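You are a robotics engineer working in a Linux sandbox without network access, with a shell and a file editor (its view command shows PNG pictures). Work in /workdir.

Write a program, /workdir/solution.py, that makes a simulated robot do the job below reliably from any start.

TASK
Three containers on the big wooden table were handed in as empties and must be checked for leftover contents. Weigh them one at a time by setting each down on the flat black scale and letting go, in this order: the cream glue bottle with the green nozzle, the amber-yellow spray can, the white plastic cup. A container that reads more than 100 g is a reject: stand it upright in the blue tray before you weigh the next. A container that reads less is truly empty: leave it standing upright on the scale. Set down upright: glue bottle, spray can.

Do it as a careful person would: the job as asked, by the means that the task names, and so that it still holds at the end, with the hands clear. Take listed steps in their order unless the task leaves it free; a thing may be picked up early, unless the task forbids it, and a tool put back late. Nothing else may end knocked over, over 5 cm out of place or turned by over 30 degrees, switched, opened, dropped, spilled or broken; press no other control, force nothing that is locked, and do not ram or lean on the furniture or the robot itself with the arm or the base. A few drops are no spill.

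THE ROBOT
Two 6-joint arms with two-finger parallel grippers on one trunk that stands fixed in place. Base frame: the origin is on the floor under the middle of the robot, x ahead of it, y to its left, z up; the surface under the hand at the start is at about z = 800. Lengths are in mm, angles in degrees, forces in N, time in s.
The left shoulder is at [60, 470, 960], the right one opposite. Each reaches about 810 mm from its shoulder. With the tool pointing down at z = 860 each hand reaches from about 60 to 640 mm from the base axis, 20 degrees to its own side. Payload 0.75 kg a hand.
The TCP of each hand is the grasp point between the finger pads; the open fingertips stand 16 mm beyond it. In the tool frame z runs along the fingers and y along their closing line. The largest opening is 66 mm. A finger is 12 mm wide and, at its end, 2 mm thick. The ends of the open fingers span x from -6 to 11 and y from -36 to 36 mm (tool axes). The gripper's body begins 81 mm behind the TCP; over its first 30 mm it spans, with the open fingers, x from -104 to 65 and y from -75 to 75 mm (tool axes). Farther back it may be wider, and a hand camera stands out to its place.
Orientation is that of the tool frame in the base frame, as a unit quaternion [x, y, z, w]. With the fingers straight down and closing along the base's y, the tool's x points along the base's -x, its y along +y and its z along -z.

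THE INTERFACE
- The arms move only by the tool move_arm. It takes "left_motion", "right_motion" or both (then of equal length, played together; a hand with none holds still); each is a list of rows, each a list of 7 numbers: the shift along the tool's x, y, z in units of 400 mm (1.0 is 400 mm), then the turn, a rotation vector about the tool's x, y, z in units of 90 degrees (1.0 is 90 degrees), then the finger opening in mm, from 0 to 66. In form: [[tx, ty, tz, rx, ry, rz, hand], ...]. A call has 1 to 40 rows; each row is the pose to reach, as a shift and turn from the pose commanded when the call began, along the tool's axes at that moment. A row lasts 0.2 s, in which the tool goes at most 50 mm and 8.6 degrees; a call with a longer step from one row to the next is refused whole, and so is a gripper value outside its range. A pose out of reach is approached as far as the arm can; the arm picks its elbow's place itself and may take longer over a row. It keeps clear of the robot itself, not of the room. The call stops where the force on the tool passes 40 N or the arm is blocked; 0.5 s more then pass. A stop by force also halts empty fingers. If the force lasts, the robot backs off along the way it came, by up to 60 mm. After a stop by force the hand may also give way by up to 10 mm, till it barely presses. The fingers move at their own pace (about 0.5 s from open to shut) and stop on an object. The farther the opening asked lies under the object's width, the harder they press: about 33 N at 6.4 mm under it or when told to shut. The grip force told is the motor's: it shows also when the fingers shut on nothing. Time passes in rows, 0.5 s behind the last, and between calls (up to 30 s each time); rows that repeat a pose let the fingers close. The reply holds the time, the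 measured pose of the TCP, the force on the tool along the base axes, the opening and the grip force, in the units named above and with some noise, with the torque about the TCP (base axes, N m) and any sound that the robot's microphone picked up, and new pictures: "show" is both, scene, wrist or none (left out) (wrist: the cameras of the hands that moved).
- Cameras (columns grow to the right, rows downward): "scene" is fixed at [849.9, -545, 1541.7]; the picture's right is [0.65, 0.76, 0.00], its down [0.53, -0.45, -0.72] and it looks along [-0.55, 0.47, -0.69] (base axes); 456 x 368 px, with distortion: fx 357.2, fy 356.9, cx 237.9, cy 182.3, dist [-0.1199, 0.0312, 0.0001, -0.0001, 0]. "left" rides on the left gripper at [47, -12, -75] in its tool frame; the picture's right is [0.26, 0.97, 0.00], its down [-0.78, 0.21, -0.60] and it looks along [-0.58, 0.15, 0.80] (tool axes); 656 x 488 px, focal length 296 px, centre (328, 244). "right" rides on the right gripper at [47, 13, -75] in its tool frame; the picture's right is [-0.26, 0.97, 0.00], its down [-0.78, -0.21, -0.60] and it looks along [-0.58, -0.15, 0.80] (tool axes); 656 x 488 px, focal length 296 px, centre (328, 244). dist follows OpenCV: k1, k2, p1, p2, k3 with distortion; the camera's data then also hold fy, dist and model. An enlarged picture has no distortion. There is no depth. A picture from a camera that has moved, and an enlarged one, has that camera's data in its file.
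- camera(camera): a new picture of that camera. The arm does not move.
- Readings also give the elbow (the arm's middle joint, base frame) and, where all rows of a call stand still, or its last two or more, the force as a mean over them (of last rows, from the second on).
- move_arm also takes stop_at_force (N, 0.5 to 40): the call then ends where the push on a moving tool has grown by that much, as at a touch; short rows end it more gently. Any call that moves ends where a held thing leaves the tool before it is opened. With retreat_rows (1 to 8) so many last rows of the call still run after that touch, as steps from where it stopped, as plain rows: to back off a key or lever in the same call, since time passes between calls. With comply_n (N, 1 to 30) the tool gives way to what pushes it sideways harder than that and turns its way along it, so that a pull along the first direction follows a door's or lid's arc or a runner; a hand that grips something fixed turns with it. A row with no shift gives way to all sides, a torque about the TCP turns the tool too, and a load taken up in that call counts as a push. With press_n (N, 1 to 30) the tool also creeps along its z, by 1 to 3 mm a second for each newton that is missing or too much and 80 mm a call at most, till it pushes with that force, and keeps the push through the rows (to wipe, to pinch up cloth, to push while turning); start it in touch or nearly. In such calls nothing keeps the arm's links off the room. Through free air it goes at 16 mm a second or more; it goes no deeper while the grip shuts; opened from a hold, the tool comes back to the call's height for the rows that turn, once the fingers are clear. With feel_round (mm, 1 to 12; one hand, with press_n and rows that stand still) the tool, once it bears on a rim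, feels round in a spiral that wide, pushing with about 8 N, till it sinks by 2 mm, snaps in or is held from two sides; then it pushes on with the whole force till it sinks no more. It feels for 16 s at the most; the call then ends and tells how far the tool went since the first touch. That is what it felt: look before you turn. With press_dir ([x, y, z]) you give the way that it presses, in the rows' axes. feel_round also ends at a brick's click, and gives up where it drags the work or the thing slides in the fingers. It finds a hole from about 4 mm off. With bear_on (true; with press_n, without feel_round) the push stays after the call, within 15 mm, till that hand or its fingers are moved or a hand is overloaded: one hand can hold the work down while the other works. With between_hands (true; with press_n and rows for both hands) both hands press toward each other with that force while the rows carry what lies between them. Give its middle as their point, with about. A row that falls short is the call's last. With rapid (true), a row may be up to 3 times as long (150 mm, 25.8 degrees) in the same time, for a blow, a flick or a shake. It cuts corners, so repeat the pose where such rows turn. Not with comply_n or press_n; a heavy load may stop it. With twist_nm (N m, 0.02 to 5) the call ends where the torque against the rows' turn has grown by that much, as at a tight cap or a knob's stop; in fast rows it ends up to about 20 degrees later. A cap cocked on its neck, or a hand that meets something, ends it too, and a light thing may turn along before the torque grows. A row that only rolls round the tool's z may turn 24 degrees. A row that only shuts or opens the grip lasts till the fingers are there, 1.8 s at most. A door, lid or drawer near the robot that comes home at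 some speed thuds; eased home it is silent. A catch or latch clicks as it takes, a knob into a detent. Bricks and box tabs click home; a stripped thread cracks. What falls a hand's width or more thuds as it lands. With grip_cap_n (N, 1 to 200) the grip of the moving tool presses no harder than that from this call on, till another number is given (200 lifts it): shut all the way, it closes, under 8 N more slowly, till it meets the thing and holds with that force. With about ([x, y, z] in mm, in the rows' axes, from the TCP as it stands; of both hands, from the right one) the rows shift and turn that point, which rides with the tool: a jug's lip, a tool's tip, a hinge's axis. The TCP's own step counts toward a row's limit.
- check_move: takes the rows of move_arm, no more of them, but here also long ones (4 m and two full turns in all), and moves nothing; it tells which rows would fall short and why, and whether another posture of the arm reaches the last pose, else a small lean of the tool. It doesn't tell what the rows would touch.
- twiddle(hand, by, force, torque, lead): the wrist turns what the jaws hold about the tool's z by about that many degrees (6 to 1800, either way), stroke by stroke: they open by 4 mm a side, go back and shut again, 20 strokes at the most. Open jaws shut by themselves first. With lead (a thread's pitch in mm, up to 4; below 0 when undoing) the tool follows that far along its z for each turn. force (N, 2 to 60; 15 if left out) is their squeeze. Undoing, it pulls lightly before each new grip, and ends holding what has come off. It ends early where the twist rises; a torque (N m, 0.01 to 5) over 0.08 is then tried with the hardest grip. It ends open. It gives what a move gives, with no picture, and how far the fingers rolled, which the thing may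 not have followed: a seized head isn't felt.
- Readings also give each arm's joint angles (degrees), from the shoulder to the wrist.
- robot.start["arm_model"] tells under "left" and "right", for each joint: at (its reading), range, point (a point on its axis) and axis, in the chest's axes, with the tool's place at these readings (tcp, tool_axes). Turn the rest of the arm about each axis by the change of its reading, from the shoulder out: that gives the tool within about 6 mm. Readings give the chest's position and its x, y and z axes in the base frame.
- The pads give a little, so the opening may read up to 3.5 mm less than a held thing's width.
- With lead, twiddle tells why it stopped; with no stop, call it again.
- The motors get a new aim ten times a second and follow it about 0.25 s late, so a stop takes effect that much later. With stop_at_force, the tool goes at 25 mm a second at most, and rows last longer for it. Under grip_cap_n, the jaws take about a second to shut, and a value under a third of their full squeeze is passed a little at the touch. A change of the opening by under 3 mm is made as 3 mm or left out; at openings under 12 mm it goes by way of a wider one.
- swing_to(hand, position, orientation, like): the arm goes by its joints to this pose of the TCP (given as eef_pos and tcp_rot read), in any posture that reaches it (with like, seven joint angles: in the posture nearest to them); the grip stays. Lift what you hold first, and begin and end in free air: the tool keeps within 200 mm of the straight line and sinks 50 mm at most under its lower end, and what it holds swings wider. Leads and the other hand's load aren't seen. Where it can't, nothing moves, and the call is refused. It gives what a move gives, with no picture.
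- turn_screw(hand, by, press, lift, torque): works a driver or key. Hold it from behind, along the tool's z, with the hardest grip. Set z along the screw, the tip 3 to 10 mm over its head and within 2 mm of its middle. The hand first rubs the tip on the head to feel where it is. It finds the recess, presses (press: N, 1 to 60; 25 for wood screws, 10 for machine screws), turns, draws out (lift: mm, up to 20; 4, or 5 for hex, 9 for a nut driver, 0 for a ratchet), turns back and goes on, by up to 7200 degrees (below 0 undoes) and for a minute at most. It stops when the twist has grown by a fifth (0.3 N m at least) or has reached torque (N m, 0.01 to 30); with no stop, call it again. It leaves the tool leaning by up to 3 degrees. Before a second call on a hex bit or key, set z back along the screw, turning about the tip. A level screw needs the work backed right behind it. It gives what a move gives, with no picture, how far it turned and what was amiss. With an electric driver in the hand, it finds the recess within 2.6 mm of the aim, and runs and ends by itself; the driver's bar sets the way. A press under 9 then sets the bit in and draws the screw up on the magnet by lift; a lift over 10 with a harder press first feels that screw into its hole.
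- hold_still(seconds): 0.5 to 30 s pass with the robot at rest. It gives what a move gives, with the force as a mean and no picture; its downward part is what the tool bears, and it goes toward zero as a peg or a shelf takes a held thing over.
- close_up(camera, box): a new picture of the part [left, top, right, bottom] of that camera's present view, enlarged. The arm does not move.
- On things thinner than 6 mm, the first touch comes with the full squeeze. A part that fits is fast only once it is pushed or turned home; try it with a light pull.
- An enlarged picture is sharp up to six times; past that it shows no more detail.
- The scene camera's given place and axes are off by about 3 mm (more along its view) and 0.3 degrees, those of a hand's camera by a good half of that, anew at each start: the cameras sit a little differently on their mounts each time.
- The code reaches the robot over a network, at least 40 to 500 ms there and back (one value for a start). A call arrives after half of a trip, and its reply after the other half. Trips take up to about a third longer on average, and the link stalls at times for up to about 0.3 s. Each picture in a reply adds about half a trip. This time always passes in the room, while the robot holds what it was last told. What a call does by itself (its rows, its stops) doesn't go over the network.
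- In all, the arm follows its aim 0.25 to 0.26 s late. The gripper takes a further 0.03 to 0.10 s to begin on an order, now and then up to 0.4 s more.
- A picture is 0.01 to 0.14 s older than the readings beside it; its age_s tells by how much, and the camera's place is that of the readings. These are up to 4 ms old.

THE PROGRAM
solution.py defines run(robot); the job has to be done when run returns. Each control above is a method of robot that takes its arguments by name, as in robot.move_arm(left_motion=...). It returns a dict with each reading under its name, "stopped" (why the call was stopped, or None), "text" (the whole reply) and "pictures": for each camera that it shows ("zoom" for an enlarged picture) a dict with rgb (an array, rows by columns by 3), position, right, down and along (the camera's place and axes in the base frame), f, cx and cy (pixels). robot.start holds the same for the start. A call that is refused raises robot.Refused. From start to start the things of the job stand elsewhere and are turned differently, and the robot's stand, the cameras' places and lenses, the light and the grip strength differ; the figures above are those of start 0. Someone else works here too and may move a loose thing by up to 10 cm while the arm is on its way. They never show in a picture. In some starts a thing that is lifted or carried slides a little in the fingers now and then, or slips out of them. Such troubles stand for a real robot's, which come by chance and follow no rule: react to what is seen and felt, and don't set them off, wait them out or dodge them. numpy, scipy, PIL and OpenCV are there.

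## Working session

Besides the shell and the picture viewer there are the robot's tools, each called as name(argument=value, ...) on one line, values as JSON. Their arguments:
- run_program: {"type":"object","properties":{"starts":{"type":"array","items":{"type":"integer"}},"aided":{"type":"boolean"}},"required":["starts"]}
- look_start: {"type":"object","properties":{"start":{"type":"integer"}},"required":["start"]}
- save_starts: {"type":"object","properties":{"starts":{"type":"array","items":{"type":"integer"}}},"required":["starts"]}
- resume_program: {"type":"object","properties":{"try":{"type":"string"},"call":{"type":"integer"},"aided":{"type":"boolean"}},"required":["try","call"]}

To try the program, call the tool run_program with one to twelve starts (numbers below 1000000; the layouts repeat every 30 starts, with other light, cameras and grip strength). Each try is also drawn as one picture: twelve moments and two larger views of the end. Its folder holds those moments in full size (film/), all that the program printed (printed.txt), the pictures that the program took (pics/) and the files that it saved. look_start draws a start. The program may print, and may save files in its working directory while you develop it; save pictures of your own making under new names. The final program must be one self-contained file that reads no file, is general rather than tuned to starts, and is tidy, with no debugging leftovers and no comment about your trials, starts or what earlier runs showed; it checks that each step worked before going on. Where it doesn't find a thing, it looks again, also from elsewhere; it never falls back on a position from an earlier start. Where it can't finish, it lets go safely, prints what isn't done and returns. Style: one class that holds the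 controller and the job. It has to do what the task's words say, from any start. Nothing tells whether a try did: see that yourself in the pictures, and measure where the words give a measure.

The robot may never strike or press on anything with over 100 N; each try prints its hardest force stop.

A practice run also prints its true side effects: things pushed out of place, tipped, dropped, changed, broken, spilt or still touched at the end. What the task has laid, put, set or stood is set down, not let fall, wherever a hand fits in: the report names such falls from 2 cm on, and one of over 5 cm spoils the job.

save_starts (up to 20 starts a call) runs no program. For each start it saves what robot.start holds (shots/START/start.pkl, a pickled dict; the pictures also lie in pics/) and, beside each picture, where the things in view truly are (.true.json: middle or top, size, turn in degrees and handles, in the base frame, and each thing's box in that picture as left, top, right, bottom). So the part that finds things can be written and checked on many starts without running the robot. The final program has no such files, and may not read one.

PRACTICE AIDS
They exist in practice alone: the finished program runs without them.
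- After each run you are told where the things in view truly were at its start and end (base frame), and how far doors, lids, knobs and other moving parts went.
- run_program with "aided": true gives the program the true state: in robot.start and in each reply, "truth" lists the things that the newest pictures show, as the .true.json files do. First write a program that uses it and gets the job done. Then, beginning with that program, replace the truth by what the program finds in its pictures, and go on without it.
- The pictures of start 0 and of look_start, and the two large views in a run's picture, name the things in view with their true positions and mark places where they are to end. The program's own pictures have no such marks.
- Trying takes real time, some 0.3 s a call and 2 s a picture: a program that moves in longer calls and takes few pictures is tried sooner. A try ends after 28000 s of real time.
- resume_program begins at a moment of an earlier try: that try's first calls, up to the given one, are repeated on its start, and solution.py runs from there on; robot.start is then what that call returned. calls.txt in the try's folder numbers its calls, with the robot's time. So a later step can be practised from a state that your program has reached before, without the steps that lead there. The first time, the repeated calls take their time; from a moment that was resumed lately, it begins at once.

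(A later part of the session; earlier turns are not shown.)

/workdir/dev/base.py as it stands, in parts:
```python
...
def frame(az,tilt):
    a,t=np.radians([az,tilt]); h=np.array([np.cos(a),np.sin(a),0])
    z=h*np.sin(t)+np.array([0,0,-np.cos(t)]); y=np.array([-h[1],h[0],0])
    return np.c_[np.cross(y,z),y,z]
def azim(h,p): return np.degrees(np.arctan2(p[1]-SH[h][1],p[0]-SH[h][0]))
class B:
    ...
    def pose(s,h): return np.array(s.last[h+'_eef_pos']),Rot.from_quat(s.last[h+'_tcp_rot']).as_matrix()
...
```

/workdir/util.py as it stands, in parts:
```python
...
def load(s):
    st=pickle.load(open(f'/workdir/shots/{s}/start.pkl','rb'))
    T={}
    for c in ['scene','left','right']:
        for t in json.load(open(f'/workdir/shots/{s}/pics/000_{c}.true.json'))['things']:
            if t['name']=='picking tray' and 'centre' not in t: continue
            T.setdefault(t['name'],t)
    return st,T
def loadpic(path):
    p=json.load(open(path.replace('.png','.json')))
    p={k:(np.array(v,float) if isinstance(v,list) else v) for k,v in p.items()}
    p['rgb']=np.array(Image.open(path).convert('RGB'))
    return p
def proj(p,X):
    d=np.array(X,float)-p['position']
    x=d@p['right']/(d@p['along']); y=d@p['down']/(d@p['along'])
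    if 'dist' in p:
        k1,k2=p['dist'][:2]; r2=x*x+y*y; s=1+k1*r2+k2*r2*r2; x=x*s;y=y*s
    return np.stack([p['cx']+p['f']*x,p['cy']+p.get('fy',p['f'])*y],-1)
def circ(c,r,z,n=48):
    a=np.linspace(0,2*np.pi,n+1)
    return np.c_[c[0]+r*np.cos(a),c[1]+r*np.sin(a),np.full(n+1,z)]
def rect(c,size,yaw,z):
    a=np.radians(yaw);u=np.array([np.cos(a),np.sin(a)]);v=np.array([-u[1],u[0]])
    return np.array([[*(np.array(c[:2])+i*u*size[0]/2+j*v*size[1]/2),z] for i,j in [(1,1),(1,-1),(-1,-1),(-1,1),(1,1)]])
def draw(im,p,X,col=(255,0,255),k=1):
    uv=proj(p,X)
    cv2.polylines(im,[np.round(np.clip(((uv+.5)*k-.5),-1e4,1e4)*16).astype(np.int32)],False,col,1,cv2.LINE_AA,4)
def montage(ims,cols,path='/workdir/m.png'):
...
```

```bash
cd /workdir; head -32 runs/004_start0/printed.txt; ls runs/004_start0 runs/004_start0/pics; python3 - <<'E'
import sys,glob; sys.path.insert(0,'/workdir')
from util import *
st,T=load(0)
ims=[]
for f in sorted(glob.glob('runs/004_start0/pics/*left.png'))[2:]:
    p=loadpic(f); im=p['rgb'].copy()
    draw(im,p,circ(T['mixing cup']['centre'],41,880))
    draw(im,p,rect(T['parts scale']['centre'],[170,220],-90,818))
    for z in (800,945): draw(im,p,circ(T['lacquer spray can']['centre'],32,z))
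    ims.append(im)
montage([ims[i] for i in (0,1,2,3,5,6)],3)
E
```

```text
l t1.1 cmd [ 274.5   94.8 1105.5] err [-1.1  1.1  2.8] rot [-0.3 -0.2 -0.1] F [ -9.9  16.3 -10.8] w 66.0 0.0 
l t3.5 cmd [ 410.  196. 1060.] err [-0.2 -2.7 -5.1] rot [0.6 1.4 0.1] F [10.7 -8.9  3.2] w 66.0 0.0 
clock: 3.5
left_eef_pos: [409.8, 193.3, 1054.9]
left_tcp_rot: [0.31, 0.906, -0.097, 0.272]
left_ft_force: [10.7, -8.9, 3.2]
left_torque: [0.2, 0.18, 0.01]
left_gripper_width: 66.0
left_finger_force: 0.0
left_joint angles: [38.3, -4.0, 0.0, 102.1, 0.2, 48.3, 0.3]
left_elbow: [90.0, 446.1, 1263.0]
right_eef_pos: [274.3, -90.8, 1074.2]
right_tcp_rot: [-0.001, 1.0, -0.005, -0.004]
right_ft_force: [-3.0, -8.0, -4.1]
right_torque: [0.32, -0.1, 0.03]
right_gripper_width: 66.0
right_finger_force: 0.0
right_joint angles: [60.5, 16.3, 0.0, 65.5, 0.1, 99.0, 60.3]
right_elbow: [130.0, -347.0, 1231.0]
left joints allow a turn about the tool's z of: [170.0, -170.0]
chest position: [-0.2, 0.0, 960.0]
chest axes: [[1.0, 0.0, 0.0], [0.0, 1.0, 0.0], [0.0, 0.0, 1.0]]
l t4.5 cmd [ 410.  196. 1060.] err [ 0.  -2.3 -5.2] rot [0.3 1.2 0.1] F [11.6 -9.8  3.6] w 66.0 0.1 
1 [ 1.9 -0.7  5. ] [ 38.   -4.1   0.  102.4   0.5  47.9  -0.1]
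2 [1.9 0.7 5.1] [ 37.8  -4.2   0.  102.4   0.6  47.9  -0.3]
3 [2.2 1.8 5.2] [ 37.6  -4.2   0.  102.5   0.8  47.8  -0.6]
4 [2.7 2.9 5.6] [ 37.4  -4.2   0.  102.6   0.9  47.7  -0.9]
5 [2.8 3.1 5.6] [ 37.4  -4.2   0.  102.7   0.9  47.6  -1. ]
6 [2.8 5.  5.4] [ 37.   -4.3   0.  102.7   1.2  47.6  -1.5]
5 [2.7 5.  5.3] [ 37.   -4.3   0.  102.7   1.2  47.6  -1.5]
4 [2.6 5.  5.3] [ 37.   -4.3   0.  102.7   1.2  47.6  -1.4]
3 [2.7 4.3 5.2] [ 37.2  -4.3   0.  102.8   1.1  47.6  -1.2]
runs/004_start0:
calls.txt
film
film.png
log.pkl
pics
printed.txt
solution.py

runs/004_start0/pics:
000_left.json
000_left.png
000_right.json
000_right.png
000_scene.json
000_scene.png
002_left.json
002_left.png
003_left.json
003_left.png
034_left.json
034_left.png
035_left.json
035_left.png
036_left.json
036_left.png
036_scene.json
036_scene.png
037_left.json
037_left.png
038_left.json
038_left.png
039_left.json
039_left.png
039_scene.json
039_scene.png
```

View /workdir/m.png

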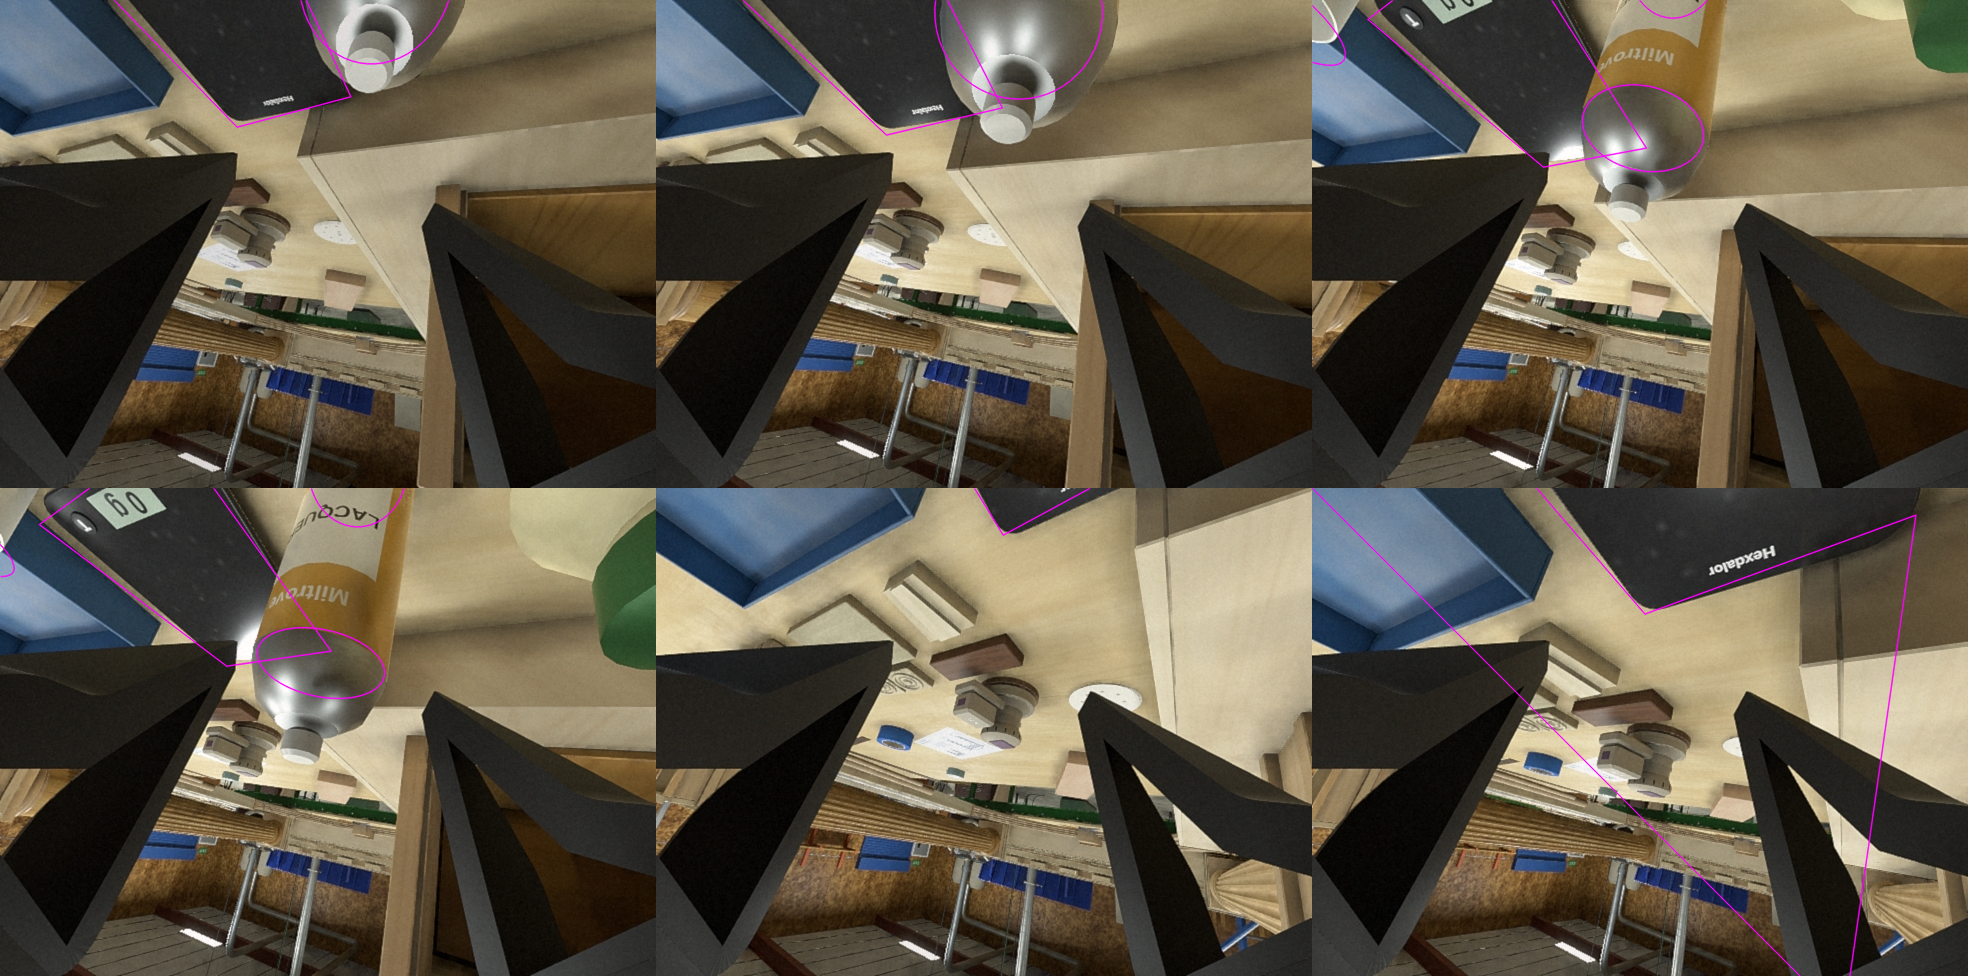

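```bash
cd /workdir; python3 - <<'E'
import sys,glob; sys.path.insert(0,'/workdir')
from util import *
np.set_printoptions(precision=2,suppress=True,linewidth=200)
def samp(p,X):
    uv=proj(p,X); h,w=p['rgb'].shape[:2]
    u=np.clip(uv[...,0].astype(int),0,w-1);v=np.clip(uv[...,1].astype(int),0,h-1)
    return p['rgb'][v,u].astype(float)
def front(p,c,r,z):
    d=p['position'][:2]-np.array(c[:2]); a=np.arctan2(d[1],d[0])+np.linspace(-.6,.6,7)
    return np.array([[c[0]+r*np.cos(b),c[1]+r*np.sin(b),800+zz] for b in a for zz in z])
def f(c): c=np.log(c+4); return np.array([c[0]-c[1],c[1]-c[2],c[1]])
A={}
for s in range(40):
    st,T=load(s); p=st['pictures']['scene']
    sc=np.array(T['parts scale']['centre'])
    tab=np.median(samp(p,np.array([[sc[0]+x,sc[1]+y,800] for x in (-160,-140,-120) for y in (40,80,120,160)]+[[sc[0]+x,sc[1]-110,800] for x in (-40,0,40,80,120,160)])),0)
    o={'green':front(p,T['glue bottle']['centre'],16,[165,170]),'cream':front(p,T['glue bottle']['centre'],30,[112,120]),'creamtop':front(p,T['glue bottle']['centre'],22,[140]),'band':front(p,T['glue bottle']['centre'],30,[80,90]),
     'amber':front(p,T['lacquer spray can']['centre'],32,[115,138]),'dome':front(p,T['lacquer spray can']['centre'],28,[155,160]),'cup':front(p,T['mixing cup']['centre'],38,[50,60]),
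     'scale':np.array([[sc[0]+x,sc[1]+y,818] for x in(-40,0,40) for y in(-50,0,50)]),'tray':np.array([np.array(T['picking tray']['centre'])+[x,y,-21] for x in(-40,0,40) for y in(-80,0,80)]),
     'disp':np.array([[sc[0]-86+x,sc[1]+y,818] for x in(-6,0,6) for y in(-25,-15,15,25)])}
    A.setdefault('tab',[]).append(f(tab))
    for k,X in o.items(): A.setdefault(k,[]).append(f(np.median(samp(p,X),0))-f(tab))
for k,v in A.items(): v=np.array(v); print(k.ljust(9),*[np.percentile(v[:,i],[0,10,50,90,100]) for i in range(3)])
ims=[]
for c in ['left','right']:
    mx=np.max([load(s)[0]['pictures'][c]['rgb'] for s in [3]],0)
    ims.append(cv2.resize((255*(mx[110:330,150:510]/255.)**.5).astype(np.uint8),None,fx=2.5,fy=2.5,interpolation=cv2.INTER_CUBIC))
montage(ims,2)
E
```

```text
tab       [0.   0.02 0.07 0.1  0.2 ] [0.1  0.18 0.22 0.26 0.29] [5.   5.13 5.26 5.4  5.55]
green     [-0.59 -0.55 -0.46 -0.15 -0.06] [0.05 0.14 0.33 0.39 0.47] [-1.13 -1.04 -0.9  -0.5  -0.27]
cream     [-0.08 -0.04 -0.02  0.02  0.02] [-0.11 -0.04  0.05  0.12  0.15] [-0.39 -0.36 -0.22 -0.1  -0.04]
creamtop  [-0.07 -0.06 -0.04 -0.02 -0.01] [-0.03 -0.01  0.01  0.04  0.06] [-0.16 -0.12 -0.    0.09  0.14]
band      [-0.12 -0.06 -0.03  0.01  0.02] [-0.22 -0.12 -0.08 -0.02  0.01] [-0.44 -0.35 -0.2  -0.11  0.07]
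amber     [-0.03  0.11  0.17  0.2   0.23] [-0.04  0.17  0.5   0.57  0.64] [-0.61 -0.59 -0.43 -0.32 -0.01]
dome      [-0.13 -0.09 -0.04  0.    0.04] [-0.24 -0.19 -0.12 -0.04  0.  ] [-0.72 -0.59 -0.42 -0.17 -0.08]
cup       [-0.11 -0.08 -0.07 -0.04 -0.02] [-0.2  -0.16 -0.14 -0.09 -0.01] [-0.35 -0.27 -0.19 -0.01  0.03]
scale     [-0.14 -0.12 -0.09 -0.06 -0.01] [-0.29 -0.27 -0.25 -0.23 -0.1 ] [-1.53 -1.47 -1.37 -0.63  0.18]
tray      [-0.44 -0.41 -0.37 -0.32 -0.3 ] [-0.54 -0.52 -0.48 -0.45 -0.32] [-0.54 -0.46 -0.39 -0.34 -0.23]
disp      [-0.23 -0.18 -0.15 -0.09 -0.01] [-0.24 -0.2  -0.17 -0.14 -0.1 ] [-0.43 -0.2  -0.01  0.19  0.32]
```

View /workdir/m.png

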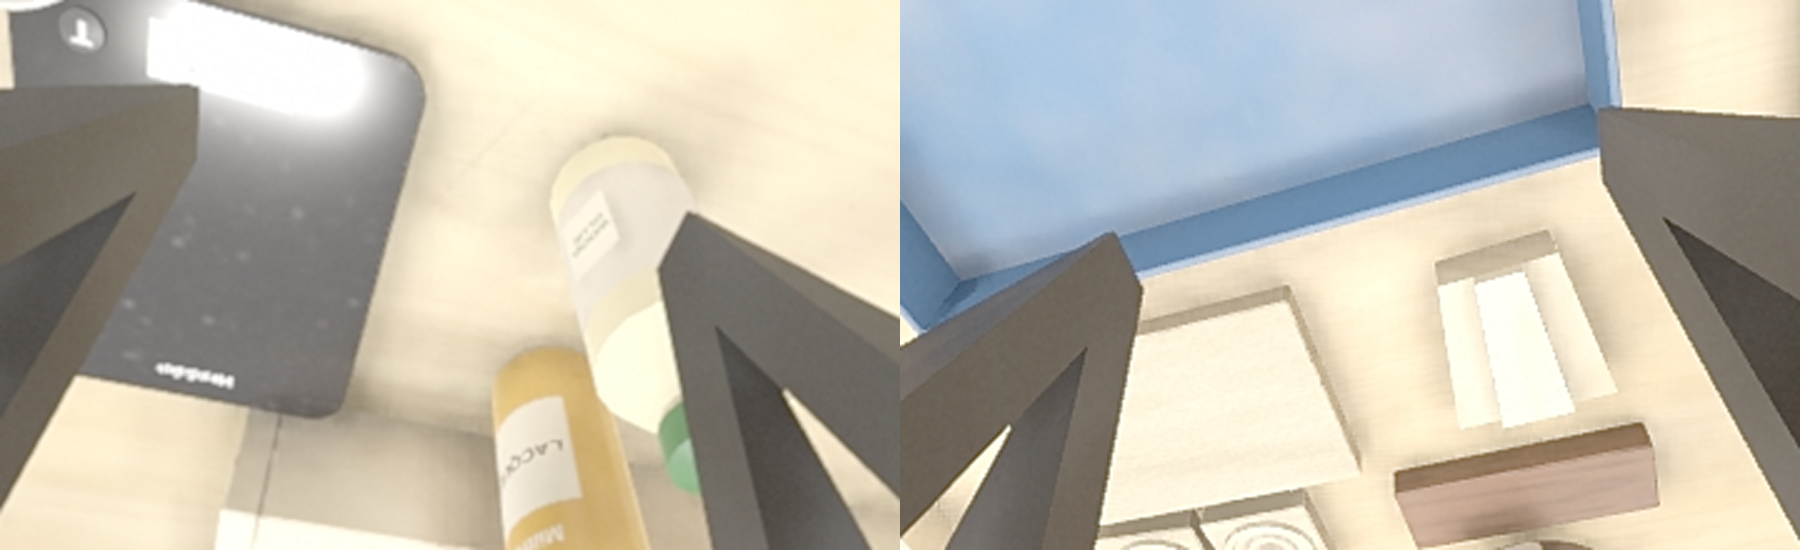

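```bash
cd /workdir; python3 - <<'E'
import sys,glob; sys.path.insert(0,'/workdir')
from util import *
from scipy.spatial.transform import Rotation as Rot
np.set_printoptions(precision=3,suppress=True,linewidth=200)
ims=[]
for c in ['left','right']:
    M=[];P=[]
    for s in range(40):
        st,T=load(s); p=st['pictures'][c]
        R=Rot.from_quat(st[c+'_tcp_rot']).as_matrix(); t=np.array(st[c+'_eef_pos'])
        P.append(np.r_[R.T@(p['position']-t),R.T@p['right'],R.T@p['down'],R.T@p['along'],p['f'],p['cx'],p['cy'],'dist' in p])
        M.append(p['rgb'].max(2)<70)
    P=np.array(P); print(c,P.mean(0),'\n',P.std(0))
    m=np.mean(M,0); ims.append((m*255).astype(np.uint8))
    b=(m>0.55).astype(np.uint8)
    cs,_=cv2.findContours(b,cv2.RETR_EXTERNAL,cv2.CHAIN_APPROX_NONE)
    Pm=P.mean(0)
    for k in cs:
        if cv2.contourArea(k)>3000:
            a=cv2.approxPolyDP(k,1.5,True)[:,0]
            for u,v in a:
                if 2<u<653 and 2<v<485:
                    d=Pm[9:12]+Pm[3:6]*(u+.5-328)/Pm[12]+Pm[6:9]*(v+.5-244)/Pm[12]
                    o=Pm[:3]
                    print((u,v),'z16',(o+d*(16-o[2])/d[2]).round(1),'y33',(o+d*(33*np.sign(d[1])-o[1])/d[1]).round(1))
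montage(ims,2)
E
```

```text
left [ 47.08  -12.427 -74.808   0.256   0.967  -0.001  -0.776   0.205  -0.596  -0.576   0.153   0.803 295.8   328.    244.      0.   ] 
 [0.525 0.594 0.205 0.001 0.    0.001 0.001 0.001 0.001 0.001 0.001 0.001 0.    0.    0.    0.   ]
(np.int32(424), np.int32(204)) z16 [ 7. 33. 16.] y33 [ 7. 33. 16.]
(np.int32(415), np.int32(221)) z16 [-0.2 32.9 16. ] y33 [-0.3 33.  16.1]
(np.int32(450), np.int32(399)) z16 [-116.1  110.4   16. ] y33 [-13.2  33.  -41.2]
(np.int32(450), np.int32(417)) z16 [-138.7  122.8   16. ] y33 [-15.3  33.  -44.3]
(np.int32(454), np.int32(427)) z16 [-152.1  133.3   16. ] y33 [-15.   33.  -46.5]
(np.int32(454), np.int32(455)) z16 [-199.8  159.9   16. ] y33 [-18.   33.  -50.9]
(np.int32(447), np.int32(457)) z16 [-205.2  156.5   16. ] y33 [-20.8  33.  -50.4]
(np.int32(447), np.int32(454)) z16 [-199.3  153.3   16. ] y33 [-20.4  33.  -49.9]
(np.int32(439), np.int32(454)) z16 [-200.9  147.    16. ] y33 [-23.6  33.  -48.9]
(np.int32(437), np.int32(452)) z16 [-197.5  143.5   16. ] y33 [-24.2  33.  -48.3]
(np.int32(427), np.int32(454)) z16 [-203.4  137.6   16. ] y33 [-28.8  33.  -47.3]
(np.int32(416), np.int32(452)) z16 [-201.8  127.1   16. ] y33 [-33.9  33.  -45.2]
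(np.int32(412), np.int32(454)) z16 [-206.5  125.8   16. ] y33 [-36.3  33.  -45. ]
(np.int32(410), np.int32(452)) z16 [-203.   122.5   16. ] y33 [-37.1  33.  -44.2]
(np.int32(395), np.int32(451)) z16 [-204.1  110.    16. ] y33 [-46.1  33.  -41.1]
(np.int32(393), np.int32(455)) z16 [-212.5  111.7   16. ] y33 [-47.9  33.  -41.6]
(np.int32(387), np.int32(456)) z16 [-215.7  107.8   16. ] y33 [-52.2  33.  -40.5]
(np.int32(385), np.int32(454)) z16 [-212.1  104.6   16. ] y33 [-53.5  33.  -39.6]
(np.int32(383), np.int32(458)) z16 [-220.7  106.2   16. ] y33 [-55.5  33.  -40. ]
(np.int32(382), np.int32(454)) z16 [-212.7  102.2   16. ] y33 [-55.8  33.  -38.8]
(np.int32(376), np.int32(456)) z16 [-218.   99.   16.] y33 [-61.   33.  -37.8]
(np.int32(378), np.int32(452)) z16 [-209.5   97.6   16. ] y33 [-58.9  33.  -37.3]
(np.int32(376), np.int32(454)) z16 [-213.9   97.5   16. ] y33 [-60.8  33.  -37.3]
(np.int32(374), np.int32(452)) z16 [-210.4   94.5   16. ] y33 [-62.3  33.  -36.2]
(np.int32(374), np.int32(462)) z16 [-231.3  102.2   16. ] y33 [-63.3  33.  -38.8]
(np.int32(372), np.int32(465)) z16 [-238.5  103.    16. ] y33 [-65.3  33.  -39.1]
(np.int32(370), np.int32(463)) z16 [-234.4   99.7   16. ] y33 [-67.  33. -38.]
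(np.int32(369), np.int32(466)) z16 [-241.4  101.3   16. ] y33 [-68.2  33.  -38.5]
(np.int32(367), np.int32(463)) z16 [-235.    97.2   16. ] y33 [-69.8  33.  -37.2]
(np.int32(362), np.int32(467)) z16 [-245.3   96.2   16. ] y33 [-75.2  33.  -36.8]
(np.int32(361), np.int32(465)) z16 [-240.9   93.8   16. ] y33 [-76.1  33.  -36. ]
(np.int32(358), np.int32(466)) z16 [-243.8   92.1   16. ] y33 [-79.4  33.  -35.3]
(np.int32(359), np.int32(475)) z16 [-265.7  100.3   16. ] y33 [-79.   33.  -38.2]
(np.int32(357), np.int32(482)) z16 [-285.1  104.8   16. ] y33 [-81.7  33.  -39.6]
(np.int32(354), np.int32(483)) z16 [-288.7  102.9   16. ] y33 [-85.2  33.  -39. ]
(np.int32(625), np.int32(306)) z16 [-17.8 144.6  16. ] y33 [ 28.3  33.  -48.5]
(np.int32(628), np.int32(303)) z16 [-15.8 144.2  16. ] y33 [ 28.8  33.  -48.5]
(np.int32(624), np.int32(304)) z16 [-16.8 143.   16. ] y33 [ 28.4  33.  -48.3]
(np.int32(625), np.int32(302)) z16 [-15.6 142.4  16. ] y33 [ 28.7  33.  -48.2]
(np.int32(619), np.int32(299)) z16 [-14.7 138.1  16. ] y33 [ 28.4  33.  -47.4]
(np.int32(614), np.int32(300)) z16 [-15.8 136.5  16. ] y33 [ 27.9  33.  -47.1]
(np.int32(444), np.int32(210)) z16 [ 6.6 40.9 16. ] y33 [12.6 33.   2.6]
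(np.int32(430), np.int32(203)) z16 [ 7.9 34.8 16. ] y33 [ 9.4 33.  12.5]
(np.int32(228), np.int32(154)) z16 [  7.6 -34.   16. ] y33 [  9.5 -33.   11.6]
(np.int32(219), np.int32(151)) z16 [  7.8 -36.8  16. ] y33 [ 13.9 -33.    1.9]
(np.int32(202), np.int32(150)) z16 [  6.8 -41.9  16. ] y33 [ 19.  -33.  -11.4]
(np.int32(198), np.int32(146)) z16 [  7.8 -43.1  16. ] y33 [ 20.7 -33.  -13.9]
(np.int32(193), np.int32(148)) z16 [  6.7 -44.6  16. ] y33 [ 21.3 -33.  -16.7]
(np.int32(189), np.int32(142)) z16 [  8.3 -45.8  16. ] y33 [ 23.2 -33.  -18.8]
(np.int32(187), np.int32(144)) z16 [  7.5 -46.4  16. ] y33 [ 23.1 -33.  -19.7]
(np.int32(179), np.int32(138)) z16 [  8.8 -48.7  16. ] y33 [ 25.3 -33.  -23.2]
(np.int32(183), np.int32(138)) z16 [  9.1 -47.5  16. ] y33 [ 24.8 -33.  -21.5]
(np.int32(183), np.int32(136)) z16 [  9.7 -47.5  16. ] y33 [ 25.1 -33.  -21.5]
(np.int32(186), np.int32(138)) z16 [  9.3 -46.6  16. ] y33 [ 24.4 -33.  -20.2]
(np.int32(181), np.int32(134)) z16 [ 10.2 -48.   16. ] y33 [ 25.8 -33.  -22.3]
(np.int32(182), np.int32(132)) z16 [ 10.9 -47.7  16. ] y33 [ 26.  -33.  -21.9]
(np.int32(186), np.int32(133)) z16 [ 10.9 -46.6  16. ] y33 [ 25.3 -33.  -20.1]
(np.int32(182), np.int32(130)) z16 [ 11.5 -47.7  16. ] y33 [ 26.3 -33.  -21.9]
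(np.int32(179), np.int32(133)) z16 [ 10.3 -48.6  16. ] y33 [ 26.2 -33.  -23.2]
(np.int32(177), np.int32(128)) z16 [ 11.7 -49.1  16. ] y33 [ 27.2 -33.  -23.9]
(np.int32(167), np.int32(127)) z16 [ 11.2 -52.   16. ] y33 [ 28.4 -33.  -27.6]
(np.int32(166), np.int32(131)) z16 [  9.9 -52.3  16. ] y33 [ 27.9 -33.  -28. ]
(np.int32(158), np.int32(128)) z16 [ 10.2 -54.6  16. ] y33 [ 29.1 -33.  -30.5]
(np.int32(156), np.int32(130)) z16 [  9.5 -55.2  16. ] y33 [ 29.  -33.  -31.1]
(np.int32(158), np.int32(132)) z16 [  9.  -54.7  16. ] y33 [ 28.5 -33.  -30.6]
(np.int32(156), np.int32(137)) z16 [  7.3 -55.4  16. ] y33 [ 28.  -33.  -31.3]
(np.int32(160), np.int32(140)) z16 [  6.7 -54.3  16. ] y33 [ 27.2 -33.  -30.1]
(np.int32(160), np.int32(144)) z16 [  5.4 -54.3  16. ] y33 [ 26.6 -33.  -30.2]
(np.int32(158), np.int32(142)) z16 [  5.9 -54.9  16. ] y33 [ 27.1 -33.  -30.8]
(np.int32(157), np.int32(149)) z16 [  3.6 -55.3  16. ] y33 [ 26.2 -33.  -31.3]
(np.int32(152), np.int32(148)) z16 [  3.5 -56.8  16. ] y33 [ 26.9 -33.  -32.7]
(np.int32(149), np.int32(152)) z16 [  1.9 -57.8  16. ] y33 [ 26.6 -33.  -33.6]
(np.int32(133), np.int32(151)) z16 [  1.  -62.6  16. ] y33 [ 28.2 -33.  -37.6]
(np.int32(128), np.int32(154)) z16 [ -0.4 -64.2  16. ] y33 [ 28.2 -33.  -38.7]
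(np.int32(116), np.int32(154)) z16 [ -1.4 -67.8  16. ] y33 [ 29.1 -33.  -41.1]
(np.int32(110), np.int32(157)) z16 [ -2.9 -69.8  16. ] y33 [ 29.2 -33.  -42.2]
(np.int32(85), np.int32(160)) z16 [ -6.  -77.6  16. ] y33 [ 30.3 -33.  -46.1]
(np.int32(7), np.int32(265)) z16 [ -61.7 -117.5   16. ] y33 [ 25.8 -33.  -57. ]
(np.int32(80), np.int32(265)) z16 [-54.2 -89.   16. ] y33 [ 19.9 -33.  -50.4]
(np.int32(82), np.int32(267)) z16 [-55.1 -88.5  16. ] y33 [ 19.4 -33.  -50.2]
(np.int32(72), np.int32(281)) z16 [-64.8 -94.3  16. ] y33 [ 19. -33. -52.]
(np.int32(64), np.int32(282)) z16 [-66.3 -97.7  16. ] y33 [ 19.7 -33.  -52.9]
(np.int32(70), np.int32(283)) z16 [-66.3 -95.4  16. ] y33 [ 19.  -33.  -52.3]
(np.int32(65), np.int32(287)) z16 [-69.4 -98.   16. ] y33 [ 19.1 -33.  -53. ]
(np.int32(67), np.int32(288)) z16 [-69.9 -97.4  16. ] y33 [ 18.8 -33.  -52.8]
(np.int32(42), np.int32(305)) z16 [ -84.6 -111.    16. ] y33 [ 19.6 -33.  -55.9]
(np.int32(42), np.int32(308)) z16 [ -86.9 -111.6   16. ] y33 [ 19.3 -33.  -56. ]
(np.int32(34), np.int32(315)) z16 [ -93.2 -116.6   16. ] y33 [ 19.4 -33.  -56.9]
(np.int32(36), np.int32(316)) z16 [ -93.8 -116.    16. ] y33 [ 19.1 -33.  -56.8]
(np.int32(25), np.int32(330)) z16 [-106.8 -124.4   16. ] y33 [ 18.8 -33.  -58.1]
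(np.int32(14), np.int32(331)) z16 [-109.  -129.9   16. ] y33 [ 19.7 -33.  -58.9]
(np.int32(10), np.int32(337)) z16 [-114.9 -133.5   16. ] y33 [ 19.5 -33.  -59.4]
(np.int32(38), np.int32(484)) z16 [-369.  -191.1   16. ] y33 [ -0.8 -33.  -64.3]
(np.int32(38), np.int32(483)) z16 [-365.6 -190.1   16. ] y33 [ -0.7 -33.  -64.3]
(np.int32(43), np.int32(482)) z16 [-361.1 -184.6   16. ] y33 [ -1.7 -33.  -64. ]
(np.int32(41), np.int32(480)) z16 [-355.1 -184.7   16. ] y33 [ -0.9 -33.  -64. ]
(np.int32(48), np.int32(476)) z16 [-340.9 -175.1   16. ] y33 [ -2.  -33.  -63.3]
(np.int32(55), np.int32(466)) z16 [-310.6 -161.8   16. ] y33 [ -2.2 -33.  -62.3]
(np.int32(69), np.int32(455)) z16 [-279.6 -143.8   16. ] y33 [ -4.1 -33.  -60.6]
(np.int32(72), np.int32(455)) z16 [-279.  -141.4   16. ] y33 [ -4.9 -33.  -60.3]
(np.int32(88), np.int32(437)) z16 [-236.9 -121.3   16. ] y33 [ -6.6 -33.  -57.7]
(np.int32(170), np.int32(285)) z16 [-56.7 -54.4  16. ] y33 [ -3.7 -33.  -30.3]
(np.int32(190), np.int32(257)) z16 [-38.5 -46.   16. ] y33 [ -5.4 -33.  -19.2]
(np.int32(237), np.int32(268)) z16 [-39.6 -27.6  16. ] y33 [-70.8 -33.   48.7]
(np.int32(239), np.int32(266)) z16 [-38.3 -26.9  16. ] y33 [-74.6 -33.   54.6]
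(np.int32(244), np.int32(267)) z16 [-38.3 -24.9  16. ] y33 [-94.3 -33.   75.6]
(np.int32(248), np.int32(262)) z16 [-35.2 -23.5  16. ] y33 [-105.2  -33.    93.2]
(np.int32(252), np.int32(263)) z16 [-35.3 -21.9  16. ] y33 [-131.2  -33.   121.6]
(np.int32(253), np.int32(260)) z16 [-33.7 -21.7  16. ] y33 [-131.6  -33.   126.1]
(np.int32(256), np.int32(260)) z16 [-33.4 -20.6  16. ] y33 [-156.2  -33.   154.7]
(np.int32(256), np.int32(262)) z16 [-34.4 -20.4  16. ] y33 [-162.   -33.   158.1]
(np.int32(267), np.int32(253)) z16 [-28.7 -16.8  16. ] y33 [-307.8  -33.   350.6]
(np.int32(269), np.int32(244)) z16 [-24.1 -16.7  16. ] y33 [-296.7  -33.   363.8]
(np.int32(267), np.int32(239)) z16 [-21.9 -17.8  16. ] y33 [-219.6  -33.   276. ]
(np.int32(274), np.int32(235)) z16 [-19.4 -15.5  16. ] y33 [-402.   -33.   538.3]
(np.int32(276), np.int32(223)) z16 [-14.  -15.6  16. ] y33 [-351.3  -33.   517.9]
(np.int32(281), np.int32(223)) z16 [-13.5 -13.8  16. ] y33 [-846.6  -33.  1265.1]
(np.int32(283), np.int32(211)) z16 [ -8.3 -14.   16. ] y33 [-691.9  -33.  1136.4]
(np.int32(281), np.int32(212)) z16 [ -8.9 -14.6  16. ] y33 [-486.6  -33.   790.7]
(np.int32(280), np.int32(207)) z16 [ -7.  -15.3  16. ] y33 [-345.8  -33.   585. ]
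(np.int32(276), np.int32(204)) z16 [ -6.2 -16.8  16. ] y33 [-203.5  -33.   352.5]
(np.int32(277), np.int32(202)) z16 [ -5.3 -16.6  16. ] y33 [-212.   -33.   374.4]
(np.int32(279), np.int32(204)) z16 [ -5.9 -15.8  16. ] y33 [-277.1  -33.   480.8]
(np.int32(280), np.int32(201)) z16 [ -4.7 -15.6  16. ] y33 [-283.6  -33.   505.7]
(np.int32(275), np.int32(199)) z16 [ -4.3 -17.4  16. ] y33 [-164.1  -33.   298.3]
(np.int32(267), np.int32(201)) z16 [ -5.8 -20.   16. ] y33 [-96.8 -33.  172.3]
(np.int32(264), np.int32(197)) z16 [ -4.5 -21.2  16. ] y33 [-74.  -33.  138.3]
(np.int32(264), np.int32(191)) z16 [ -2.3 -21.5  16. ] y33 [-64.9 -33.  131.3]
(np.int32(263), np.int32(193)) z16 [ -3.1 -21.7  16. ] y33 [-64.  -33.  126.2]
(np.int32(260), np.int32(188)) z16 [ -1.5 -22.9  16. ] y33 [-48.  -33.  102.9]
(np.int32(259), np.int32(190)) z16 [ -2.3 -23.2  16. ] y33 [-47.5 -33.   99.1]
(np.int32(250), np.int32(189)) z16 [ -2.7 -26.1  16. ] y33 [-27.6 -33.   61.4]
(np.int32(246), np.int32(186)) z16 [ -2.  -27.5  16. ] y33 [-19.6 -33.   48.7]
(np.int32(235), np.int32(184)) z16 [ -2.2 -31.2  16. ] y33 [ -7.  -33.   24.9]
(np.int32(231), np.int32(174)) z16 [  1.1 -32.7  16. ] y33 [  0.4 -33.   17.4]
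right [ 47.089  12.472 -75.381  -0.256   0.967   0.     -0.776  -0.205  -0.597  -0.577  -0.153   0.802 295.8   328.    244.      0.   ] 
 [0.545 0.532 0.169 0.001 0.    0.001 0.001 0.001 0.001 0.001 0.001 0.001 0.    0.    0.    0.   ]
(np.int32(231), np.int32(204)) z16 [  6.7 -33.2  16. ] y33 [  6.9 -33.   15.6]
(np.int32(222), np.int32(205)) z16 [  7.2 -36.4  16. ] y33 [ 10.  -33.    9.6]
(np.int32(173), np.int32(232)) z16 [  1.4 -59.5  16. ] y33 [ 18.2 -33.  -17.6]
(np.int32(135), np.int32(249)) z16 [ -1.9 -78.3  16. ] y33 [ 22.5 -33.  -29.6]
(np.int32(133), np.int32(252)) z16 [ -3. -80.  16.] y33 [ 22.4 -33.  -30.4]
(np.int32(72), np.int32(284)) z16 [ -11.5 -116.4   16. ] y33 [ 26.4 -33.  -43.1]
(np.int32(43), np.int32(302)) z16 [ -17.5 -137.6   16. ] y33 [ 27.5 -33.  -47.7]
(np.int32(25), np.int32(309)) z16 [ -19.3 -149.4   16. ] y33 [ 28.4 -33.  -49.7]
(np.int32(192), np.int32(468)) z16 [-227.  -184.1   16. ] y33 [-16.3 -33.  -54.2]
(np.int32(241), np.int32(224)) z16 [ -1.8 -33.4  16. ] y33 [ -1.5 -33.   15.3]
(np.int32(516), np.int32(86)) z16 [20.4 59.1 16. ] y33 [ 35.4  33.  -35.2]
(np.int32(513), np.int32(93)) z16 [18.8 58.5 16. ] y33 [ 34.5  33.  -34.7]
(np.int32(517), np.int32(96)) z16 [17.7 59.7 16. ] y33 [ 34.3  33.  -35.7]
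(np.int32(513), np.int32(98)) z16 [17.4 58.7 16. ] y33 [ 33.9  33.  -34.8]
(np.int32(516), np.int32(97)) z16 [17.5 59.5 16. ] y33 [ 34.2  33.  -35.5]
(np.int32(517), np.int32(99)) z16 [16.9 59.8 16. ] y33 [ 34.   33.  -35.7]
(np.int32(512), np.int32(103)) z16 [16.1 58.5 16. ] y33 [ 33.3  33.  -34.7]
(np.int32(506), np.int32(104)) z16 [16.3 56.9 16. ] y33 [ 32.9  33.  -33.2]
(np.int32(508), np.int32(106)) z16 [15.6 57.5 16. ] y33 [ 32.7  33.  -33.7]
(np.int32(508), np.int32(110)) z16 [14.5 57.6 16. ] y33 [ 32.2  33.  -33.8]
(np.int32(504), np.int32(113)) z16 [13.9 56.6 16. ] y33 [ 31.6  33.  -32.8]
(np.int32(506), np.int32(114)) z16 [13.5 57.1 16. ] y33 [ 31.6  33.  -33.4]
(np.int32(489), np.int32(122)) z16 [12.4 52.5 16. ] y33 [ 29.3  33.  -28.5]
(np.int32(487), np.int32(121)) z16 [12.8 51.9 16. ] y33 [ 29.3  33.  -27.8]
(np.int32(488), np.int32(127)) z16 [11.  52.3 16. ] y33 [ 28.5  33.  -28.3]
(np.int32(485), np.int32(129)) z16 [10.6 51.5 16. ] y33 [ 27.9  33.  -27.3]
(np.int32(484), np.int32(127)) z16 [11.3 51.2 16. ] y33 [ 28.1  33.  -26.9]
(np.int32(480), np.int32(133)) z16 [ 9.8 50.1 16. ] y33 [ 26.7  33.  -25.5]
(np.int32(474), np.int32(132)) z16 [10.5 48.3 16. ] y33 [ 26.2  33.  -23.1]
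(np.int32(473), np.int32(129)) z16 [11.5 48.  16. ] y33 [ 26.5  33.  -22.6]
(np.int32(470), np.int32(133)) z16 [10.5 47.2 16. ] y33 [ 25.5  33.  -21.3]
(np.int32(469), np.int32(131)) z16 [11.2 46.9 16. ] y33 [ 25.7  33.  -20.8]
(np.int32(468), np.int32(136)) z16 [ 9.8 46.6 16. ] y33 [ 24.6  33.  -20.4]
(np.int32(470), np.int32(133)) z16 [10.5 47.2 16. ] y33 [ 25.5  33.  -21.3]
(np.int32(473), np.int32(138)) z16 [ 8.8 48.1 16. ] y33 [ 25.   33.  -22.7]
(np.int32(470), np.int32(143)) z16 [ 7.4 47.2 16. ] y33 [ 23.7  33.  -21.4]
(np.int32(468), np.int32(140)) z16 [ 8.5 46.6 16. ] y33 [ 23.9  33.  -20.4]
(np.int32(467), np.int32(148)) z16 [ 6.  46.4 16. ] y33 [ 22.2  33.  -20. ]
(np.int32(461), np.int32(147)) z16 [ 6.8 44.6 16. ] y33 [ 21.3  33.  -16.9]
(np.int32(452), np.int32(152)) z16 [ 5.9 41.8 16. ] y33 [ 18.3  33.  -11.5]
(np.int32(430), np.int32(151)) z16 [ 8.  35.2 16. ] y33 [11.8 33.   7.1]
(np.int32(424), np.int32(156)) z16 [ 6.9 33.3 16. ] y33 [ 7.4 33.  14.7]
(np.int32(424), np.int32(179)) z16 [-1.  32.8 16. ] y33 [-1.6 33.  17.1]
(np.int32(453), np.int32(242)) z16 [-30.2  41.7  16. ] y33 [ -7.1  33.  -11.3]
(np.int32(479), np.int32(278)) z16 [-52.4  52.1  16. ] y33 [ -4.4  33.  -28.1]
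(np.int32(569), np.int32(442)) z16 [-249.6  125.7   16. ] y33 [ -6.7  33.  -58.8]
(np.int32(586), np.int32(459)) z16 [-291.9  147.1   16. ] y33 [ -4.6  33.  -61.4]
(np.int32(602), np.int32(467)) z16 [-316.5  165.4   16. ] y33 [ -1.7  33.  -63.1]
(np.int32(646), np.int32(342)) z16 [-120.9  136.4   16. ] y33 [ 19.3  33.  -60.2]
(np.int32(636), np.int32(334)) z16 [-112.2  129.2   16. ] y33 [ 19.1  33.  -59.3]
(np.int32(602), np.int32(300)) z16 [-80.6 106.   16. ] y33 [ 19.1  33.  -55.3]
(np.int32(577), np.int32(279)) z16 [-63.6  92.2  16. ] y33 [ 18.6  33.  -51.8]
(np.int32(569), np.int32(267)) z16 [-55.4  87.5  16. ] y33 [ 19.   33.  -50.4]
(np.int32(594), np.int32(267)) z16 [-58.   97.3  16. ] y33 [ 21.7  33.  -53.3]
(np.int32(602), np.int32(269)) z16 [-60.1 100.8  16. ] y33 [ 22.2  33.  -54.1]
(np.int32(645), np.int32(267)) z16 [-63.4 117.5  16. ] y33 [ 25.5  33.  -57.5]
(np.int32(624), np.int32(161)) z16 [-11.1  94.8  16. ] y33 [ 32.6  33.  -52.6]
(np.int32(622), np.int32(157)) z16 [-9.5 93.8 16. ] y33 [ 32.8  33.  -52.3]
(np.int32(609), np.int32(156)) z16 [-8.  89.7 16. ] y33 [ 32.4  33.  -51.1]
(np.int32(607), np.int32(150)) z16 [-5.8 88.5 16. ] y33 [ 32.8  33.  -50.7]
(np.int32(598), np.int32(151)) z16 [-5.4 85.9 16. ] y33 [ 32.4  33.  -49.8]
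(np.int32(596), np.int32(149)) z16 [-4.5 85.1 16. ] y33 [ 32.5  33.  -49.6]
(np.int32(604), np.int32(139)) z16 [-1.8 86.7 16. ] y33 [ 33.6  33.  -50.1]
(np.int32(606), np.int32(143)) z16 [-3.3 87.6 16. ] y33 [ 33.3  33.  -50.4]
(np.int32(610), np.int32(142)) z16 [-3.3 88.7 16. ] y33 [ 33.5  33.  -50.8]
(np.int32(615), np.int32(126)) z16 [ 1.6 88.8 16. ] y33 [ 34.9  33.  -50.8]
(np.int32(612), np.int32(128)) z16 [ 1.2 88.1 16. ] y33 [ 34.6  33.  -50.6]
(np.int32(604), np.int32(127)) z16 [ 2.1 85.7 16. ] y33 [ 34.5  33.  -49.8]
(np.int32(612), np.int32(123)) z16 [ 2.8 87.6 16. ] y33 [ 35.   33.  -50.4]
(np.int32(604), np.int32(124)) z16 [ 3.1 85.4 16. ] y33 [ 34.7  33.  -49.7]
(np.int32(602), np.int32(116)) z16 [ 5.7 84.2 16. ] y33 [ 35.3  33.  -49.2]
(np.int32(605), np.int32(109)) z16 [ 7.6 84.5 16. ] y33 [ 35.8  33.  -49.4]
(np.int32(598), np.int32(110)) z16 [ 7.8 82.7 16. ] y33 [ 35.6  33.  -48.7]
(np.int32(597), np.int32(114)) z16 [ 6.7 82.7 16. ] y33 [ 35.3  33.  -48.7]
(np.int32(591), np.int32(118)) z16 [ 5.9 81.3 16. ] y33 [ 34.8  33.  -48.1]
(np.int32(591), np.int32(112)) z16 [ 7.7 80.9 16. ] y33 [ 35.3  33.  -48. ]
(np.int32(578), np.int32(114)) z16 [ 8.1 77.4 16. ] y33 [ 34.8  33.  -46.5]
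(np.int32(580), np.int32(100)) z16 [12. 77. 16.] y33 [ 35.9  33.  -46.3]
(np.int32(576), np.int32(106)) z16 [10.6 76.3 16. ] y33 [ 35.4  33.  -46. ]
(np.int32(569), np.int32(107)) z16 [10.8 74.4 16. ] y33 [ 35.1  33.  -45.1]
(np.int32(575), np.int32(109)) z16 [ 9.8 76.2 16. ] y33 [ 35.1  33.  -45.9]
(np.int32(570), np.int32(110)) z16 [ 9.9 74.9 16. ] y33 [ 34.8  33.  -45.3]
(np.int32(569), np.int32(113)) z16 [ 9.1 74.8 16. ] y33 [ 34.6  33.  -45.3]
(np.int32(565), np.int32(110)) z16 [10.3 73.5 16. ] y33 [ 34.7  33.  -44.6]
(np.int32(564), np.int32(101)) z16 [12.9 72.7 16. ] y33 [ 35.4  33.  -44.2]
(np.int32(561), np.int32(100)) z16 [13.4 71.8 16. ] y33 [ 35.4  33.  -43.8]
(np.int32(564), np.int32(98)) z16 [13.8 72.6 16. ] y33 [ 35.7  33.  -44.2]
(np.int32(562), np.int32(94)) z16 [15.  71.8 16. ] y33 [ 36.   33.  -43.8]
(np.int32(565), np.int32(88)) z16 [16.4 72.3 16. ] y33 [ 36.6  33.  -44. ]
(np.int32(562), np.int32(89)) z16 [16.4 71.6 16. ] y33 [ 36.4  33.  -43.6]
(np.int32(561), np.int32(86)) z16 [17.3 71.1 16. ] y33 [ 36.7  33.  -43.4]
(np.int32(558), np.int32(87)) z16 [17.2 70.4 16. ] y33 [ 36.5  33.  -43. ]
(np.int32(554), np.int32(84)) z16 [18.3 69.2 16. ] y33 [ 36.7  33.  -42.3]
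(np.int32(551), np.int32(86)) z16 [18.  68.5 16. ] y33 [ 36.4  33.  -41.9]
(np.int32(550), np.int32(84)) z16 [18.6 68.1 16. ] y33 [ 36.6  33.  -41.7]
(np.int32(553), np.int32(81)) z16 [19.1 68.8 16. ] y33 [ 36.9  33.  -42.1]
(np.int32(555), np.int32(82)) z16 [18.7 69.4 16. ] y33 [ 36.9  33.  -42.4]
(np.int32(553), np.int32(79)) z16 [19.7 68.7 16. ] y33 [ 37.1  33.  -42. ]
(np.int32(534), np.int32(83)) z16 [20.  63.8 16. ] y33 [ 36.2  33.  -38.9]
(np.int32(525), np.int32(90)) z16 [18.7 61.7 16. ] y33 [ 35.3  33.  -37.3]
(np.int32(520), np.int32(90)) z16 [19.1 60.3 16. ] y33 [ 35.1  33.  -36.2]
(np.int32(522), np.int32(93)) z16 [18.1 61.  16. ] y33 [ 34.8  33.  -36.7]
(np.int32(517), np.int32(90)) z16 [19.3 59.5 16. ] y33 [ 35.   33.  -35.5]
(np.int32(515), np.int32(91)) z16 [19.2 59.  16. ] y33 [ 34.8  33.  -35.1]
```

View /workdir/m.png

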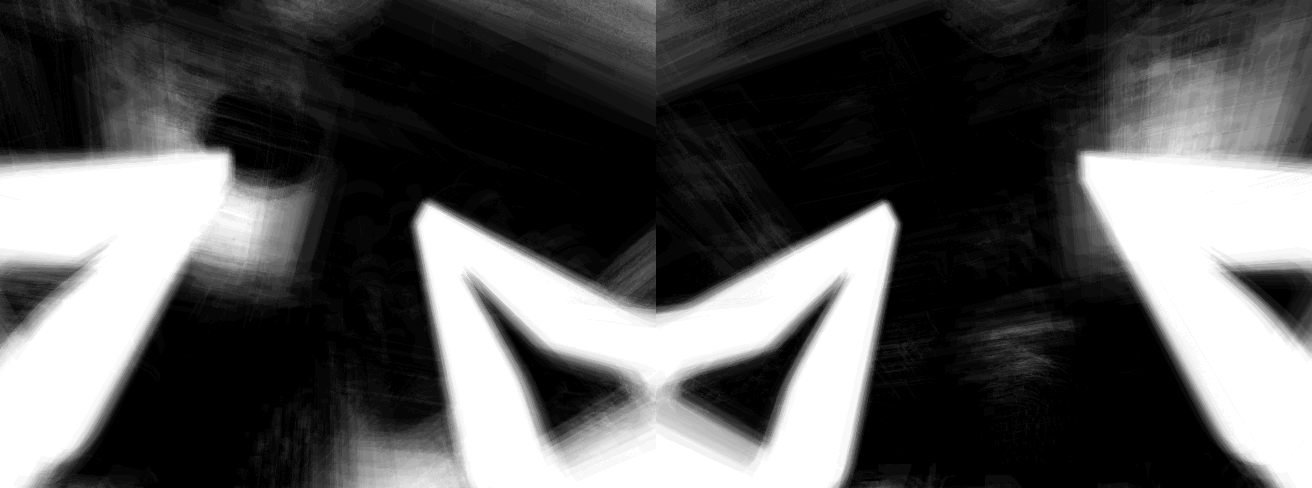

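```bash
cd /workdir; cat > dev/e2.py <<'E'
def proj(p,X):
    d=np.array(X)-p['position']
    x=d@p['right']/(d@p['along']); y=d@p['down']/(d@p['along'])
    k1,k2=p['dist'][:2]; r2=x*x+y*y; s=1+k1*r2+k2*r2*r2; x*=s;y*=s
    return p['cx']+p['f']*x,p['cy']+p['f']*y
def run(robot):
    b=B(robot); D=[]
    def keep(tag,r,h=None):
        for c,p in r['pictures'].items():
            D.append(dict(tag=tag,cam=c,pic=p,pose=b.pose(h) if h else None))
    p=robot.start['pictures']['scene']
    for n in ['glue bottle','lacquer spray can','mixing cup','parts scale']:
        u,v=proj(p,b.T[n]['centre']); h=p['f']*150/np.linalg.norm(p['position']-b.T[n]['centre'])
        keep(n,robot.close_up(camera='scene',box=[int(max(0,u-h)),int(max(0,v-h)),int(min(456,u+h)),int(min(368,v+h))]))
    def go(h,*a,**k): return b.go(h,*a,pr=False,speed=45,**k)
    go('right',b.cmd['right'][0]*[1,1,0]+[0,0,1130]); go('right',[300,-330,1130],frame(30,30))
    go('left',b.cmd['left'][0]*[1,1,0]+[0,0,1130])
    for n,z,ds in [('glue bottle',968,[130,80,50]),('lacquer spray can',920,[170,120])]:
        c=np.array(b.T[n]['centre']); R=frame(azim('left',c),45); c[2]=z
        q=c-R[:,2]*ds[0]; go('left',[q[0],q[1],1130],R)
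        for d in ds: keep(n,go('left',c-R[:,2]*d,show='wrist'),'left')
        go('left',b.cmd['left'][0]*[1,1,0]+[0,0,1130])
    go('left',[280,300,1150],frame(-40,30))
    c=np.array(b.T['mixing cup']['centre']); R=frame(azim('right',c),30); c[2]=860; c=c-R[:,1]*40
    for d in [170,110,70]: keep('mixing cup',go('right',c-R[:,2]*d,R,show='wrist'),'right')
    c=np.array(b.T['parts scale pan']['top']); R=frame(azim('right',c),45); c[2]=968+18
    keep('display',go('right',c-R[:,2]*130,R,show='wrist'),'right')
    keep('scene',robot.camera(camera='scene'))
    pickle.dump(dict(D=D,T=b.T,start=robot.start),open('data.pkl','wb'))
E
cat dev/base.py dev/e2.py > solution.py
```

```text
(no output)
```

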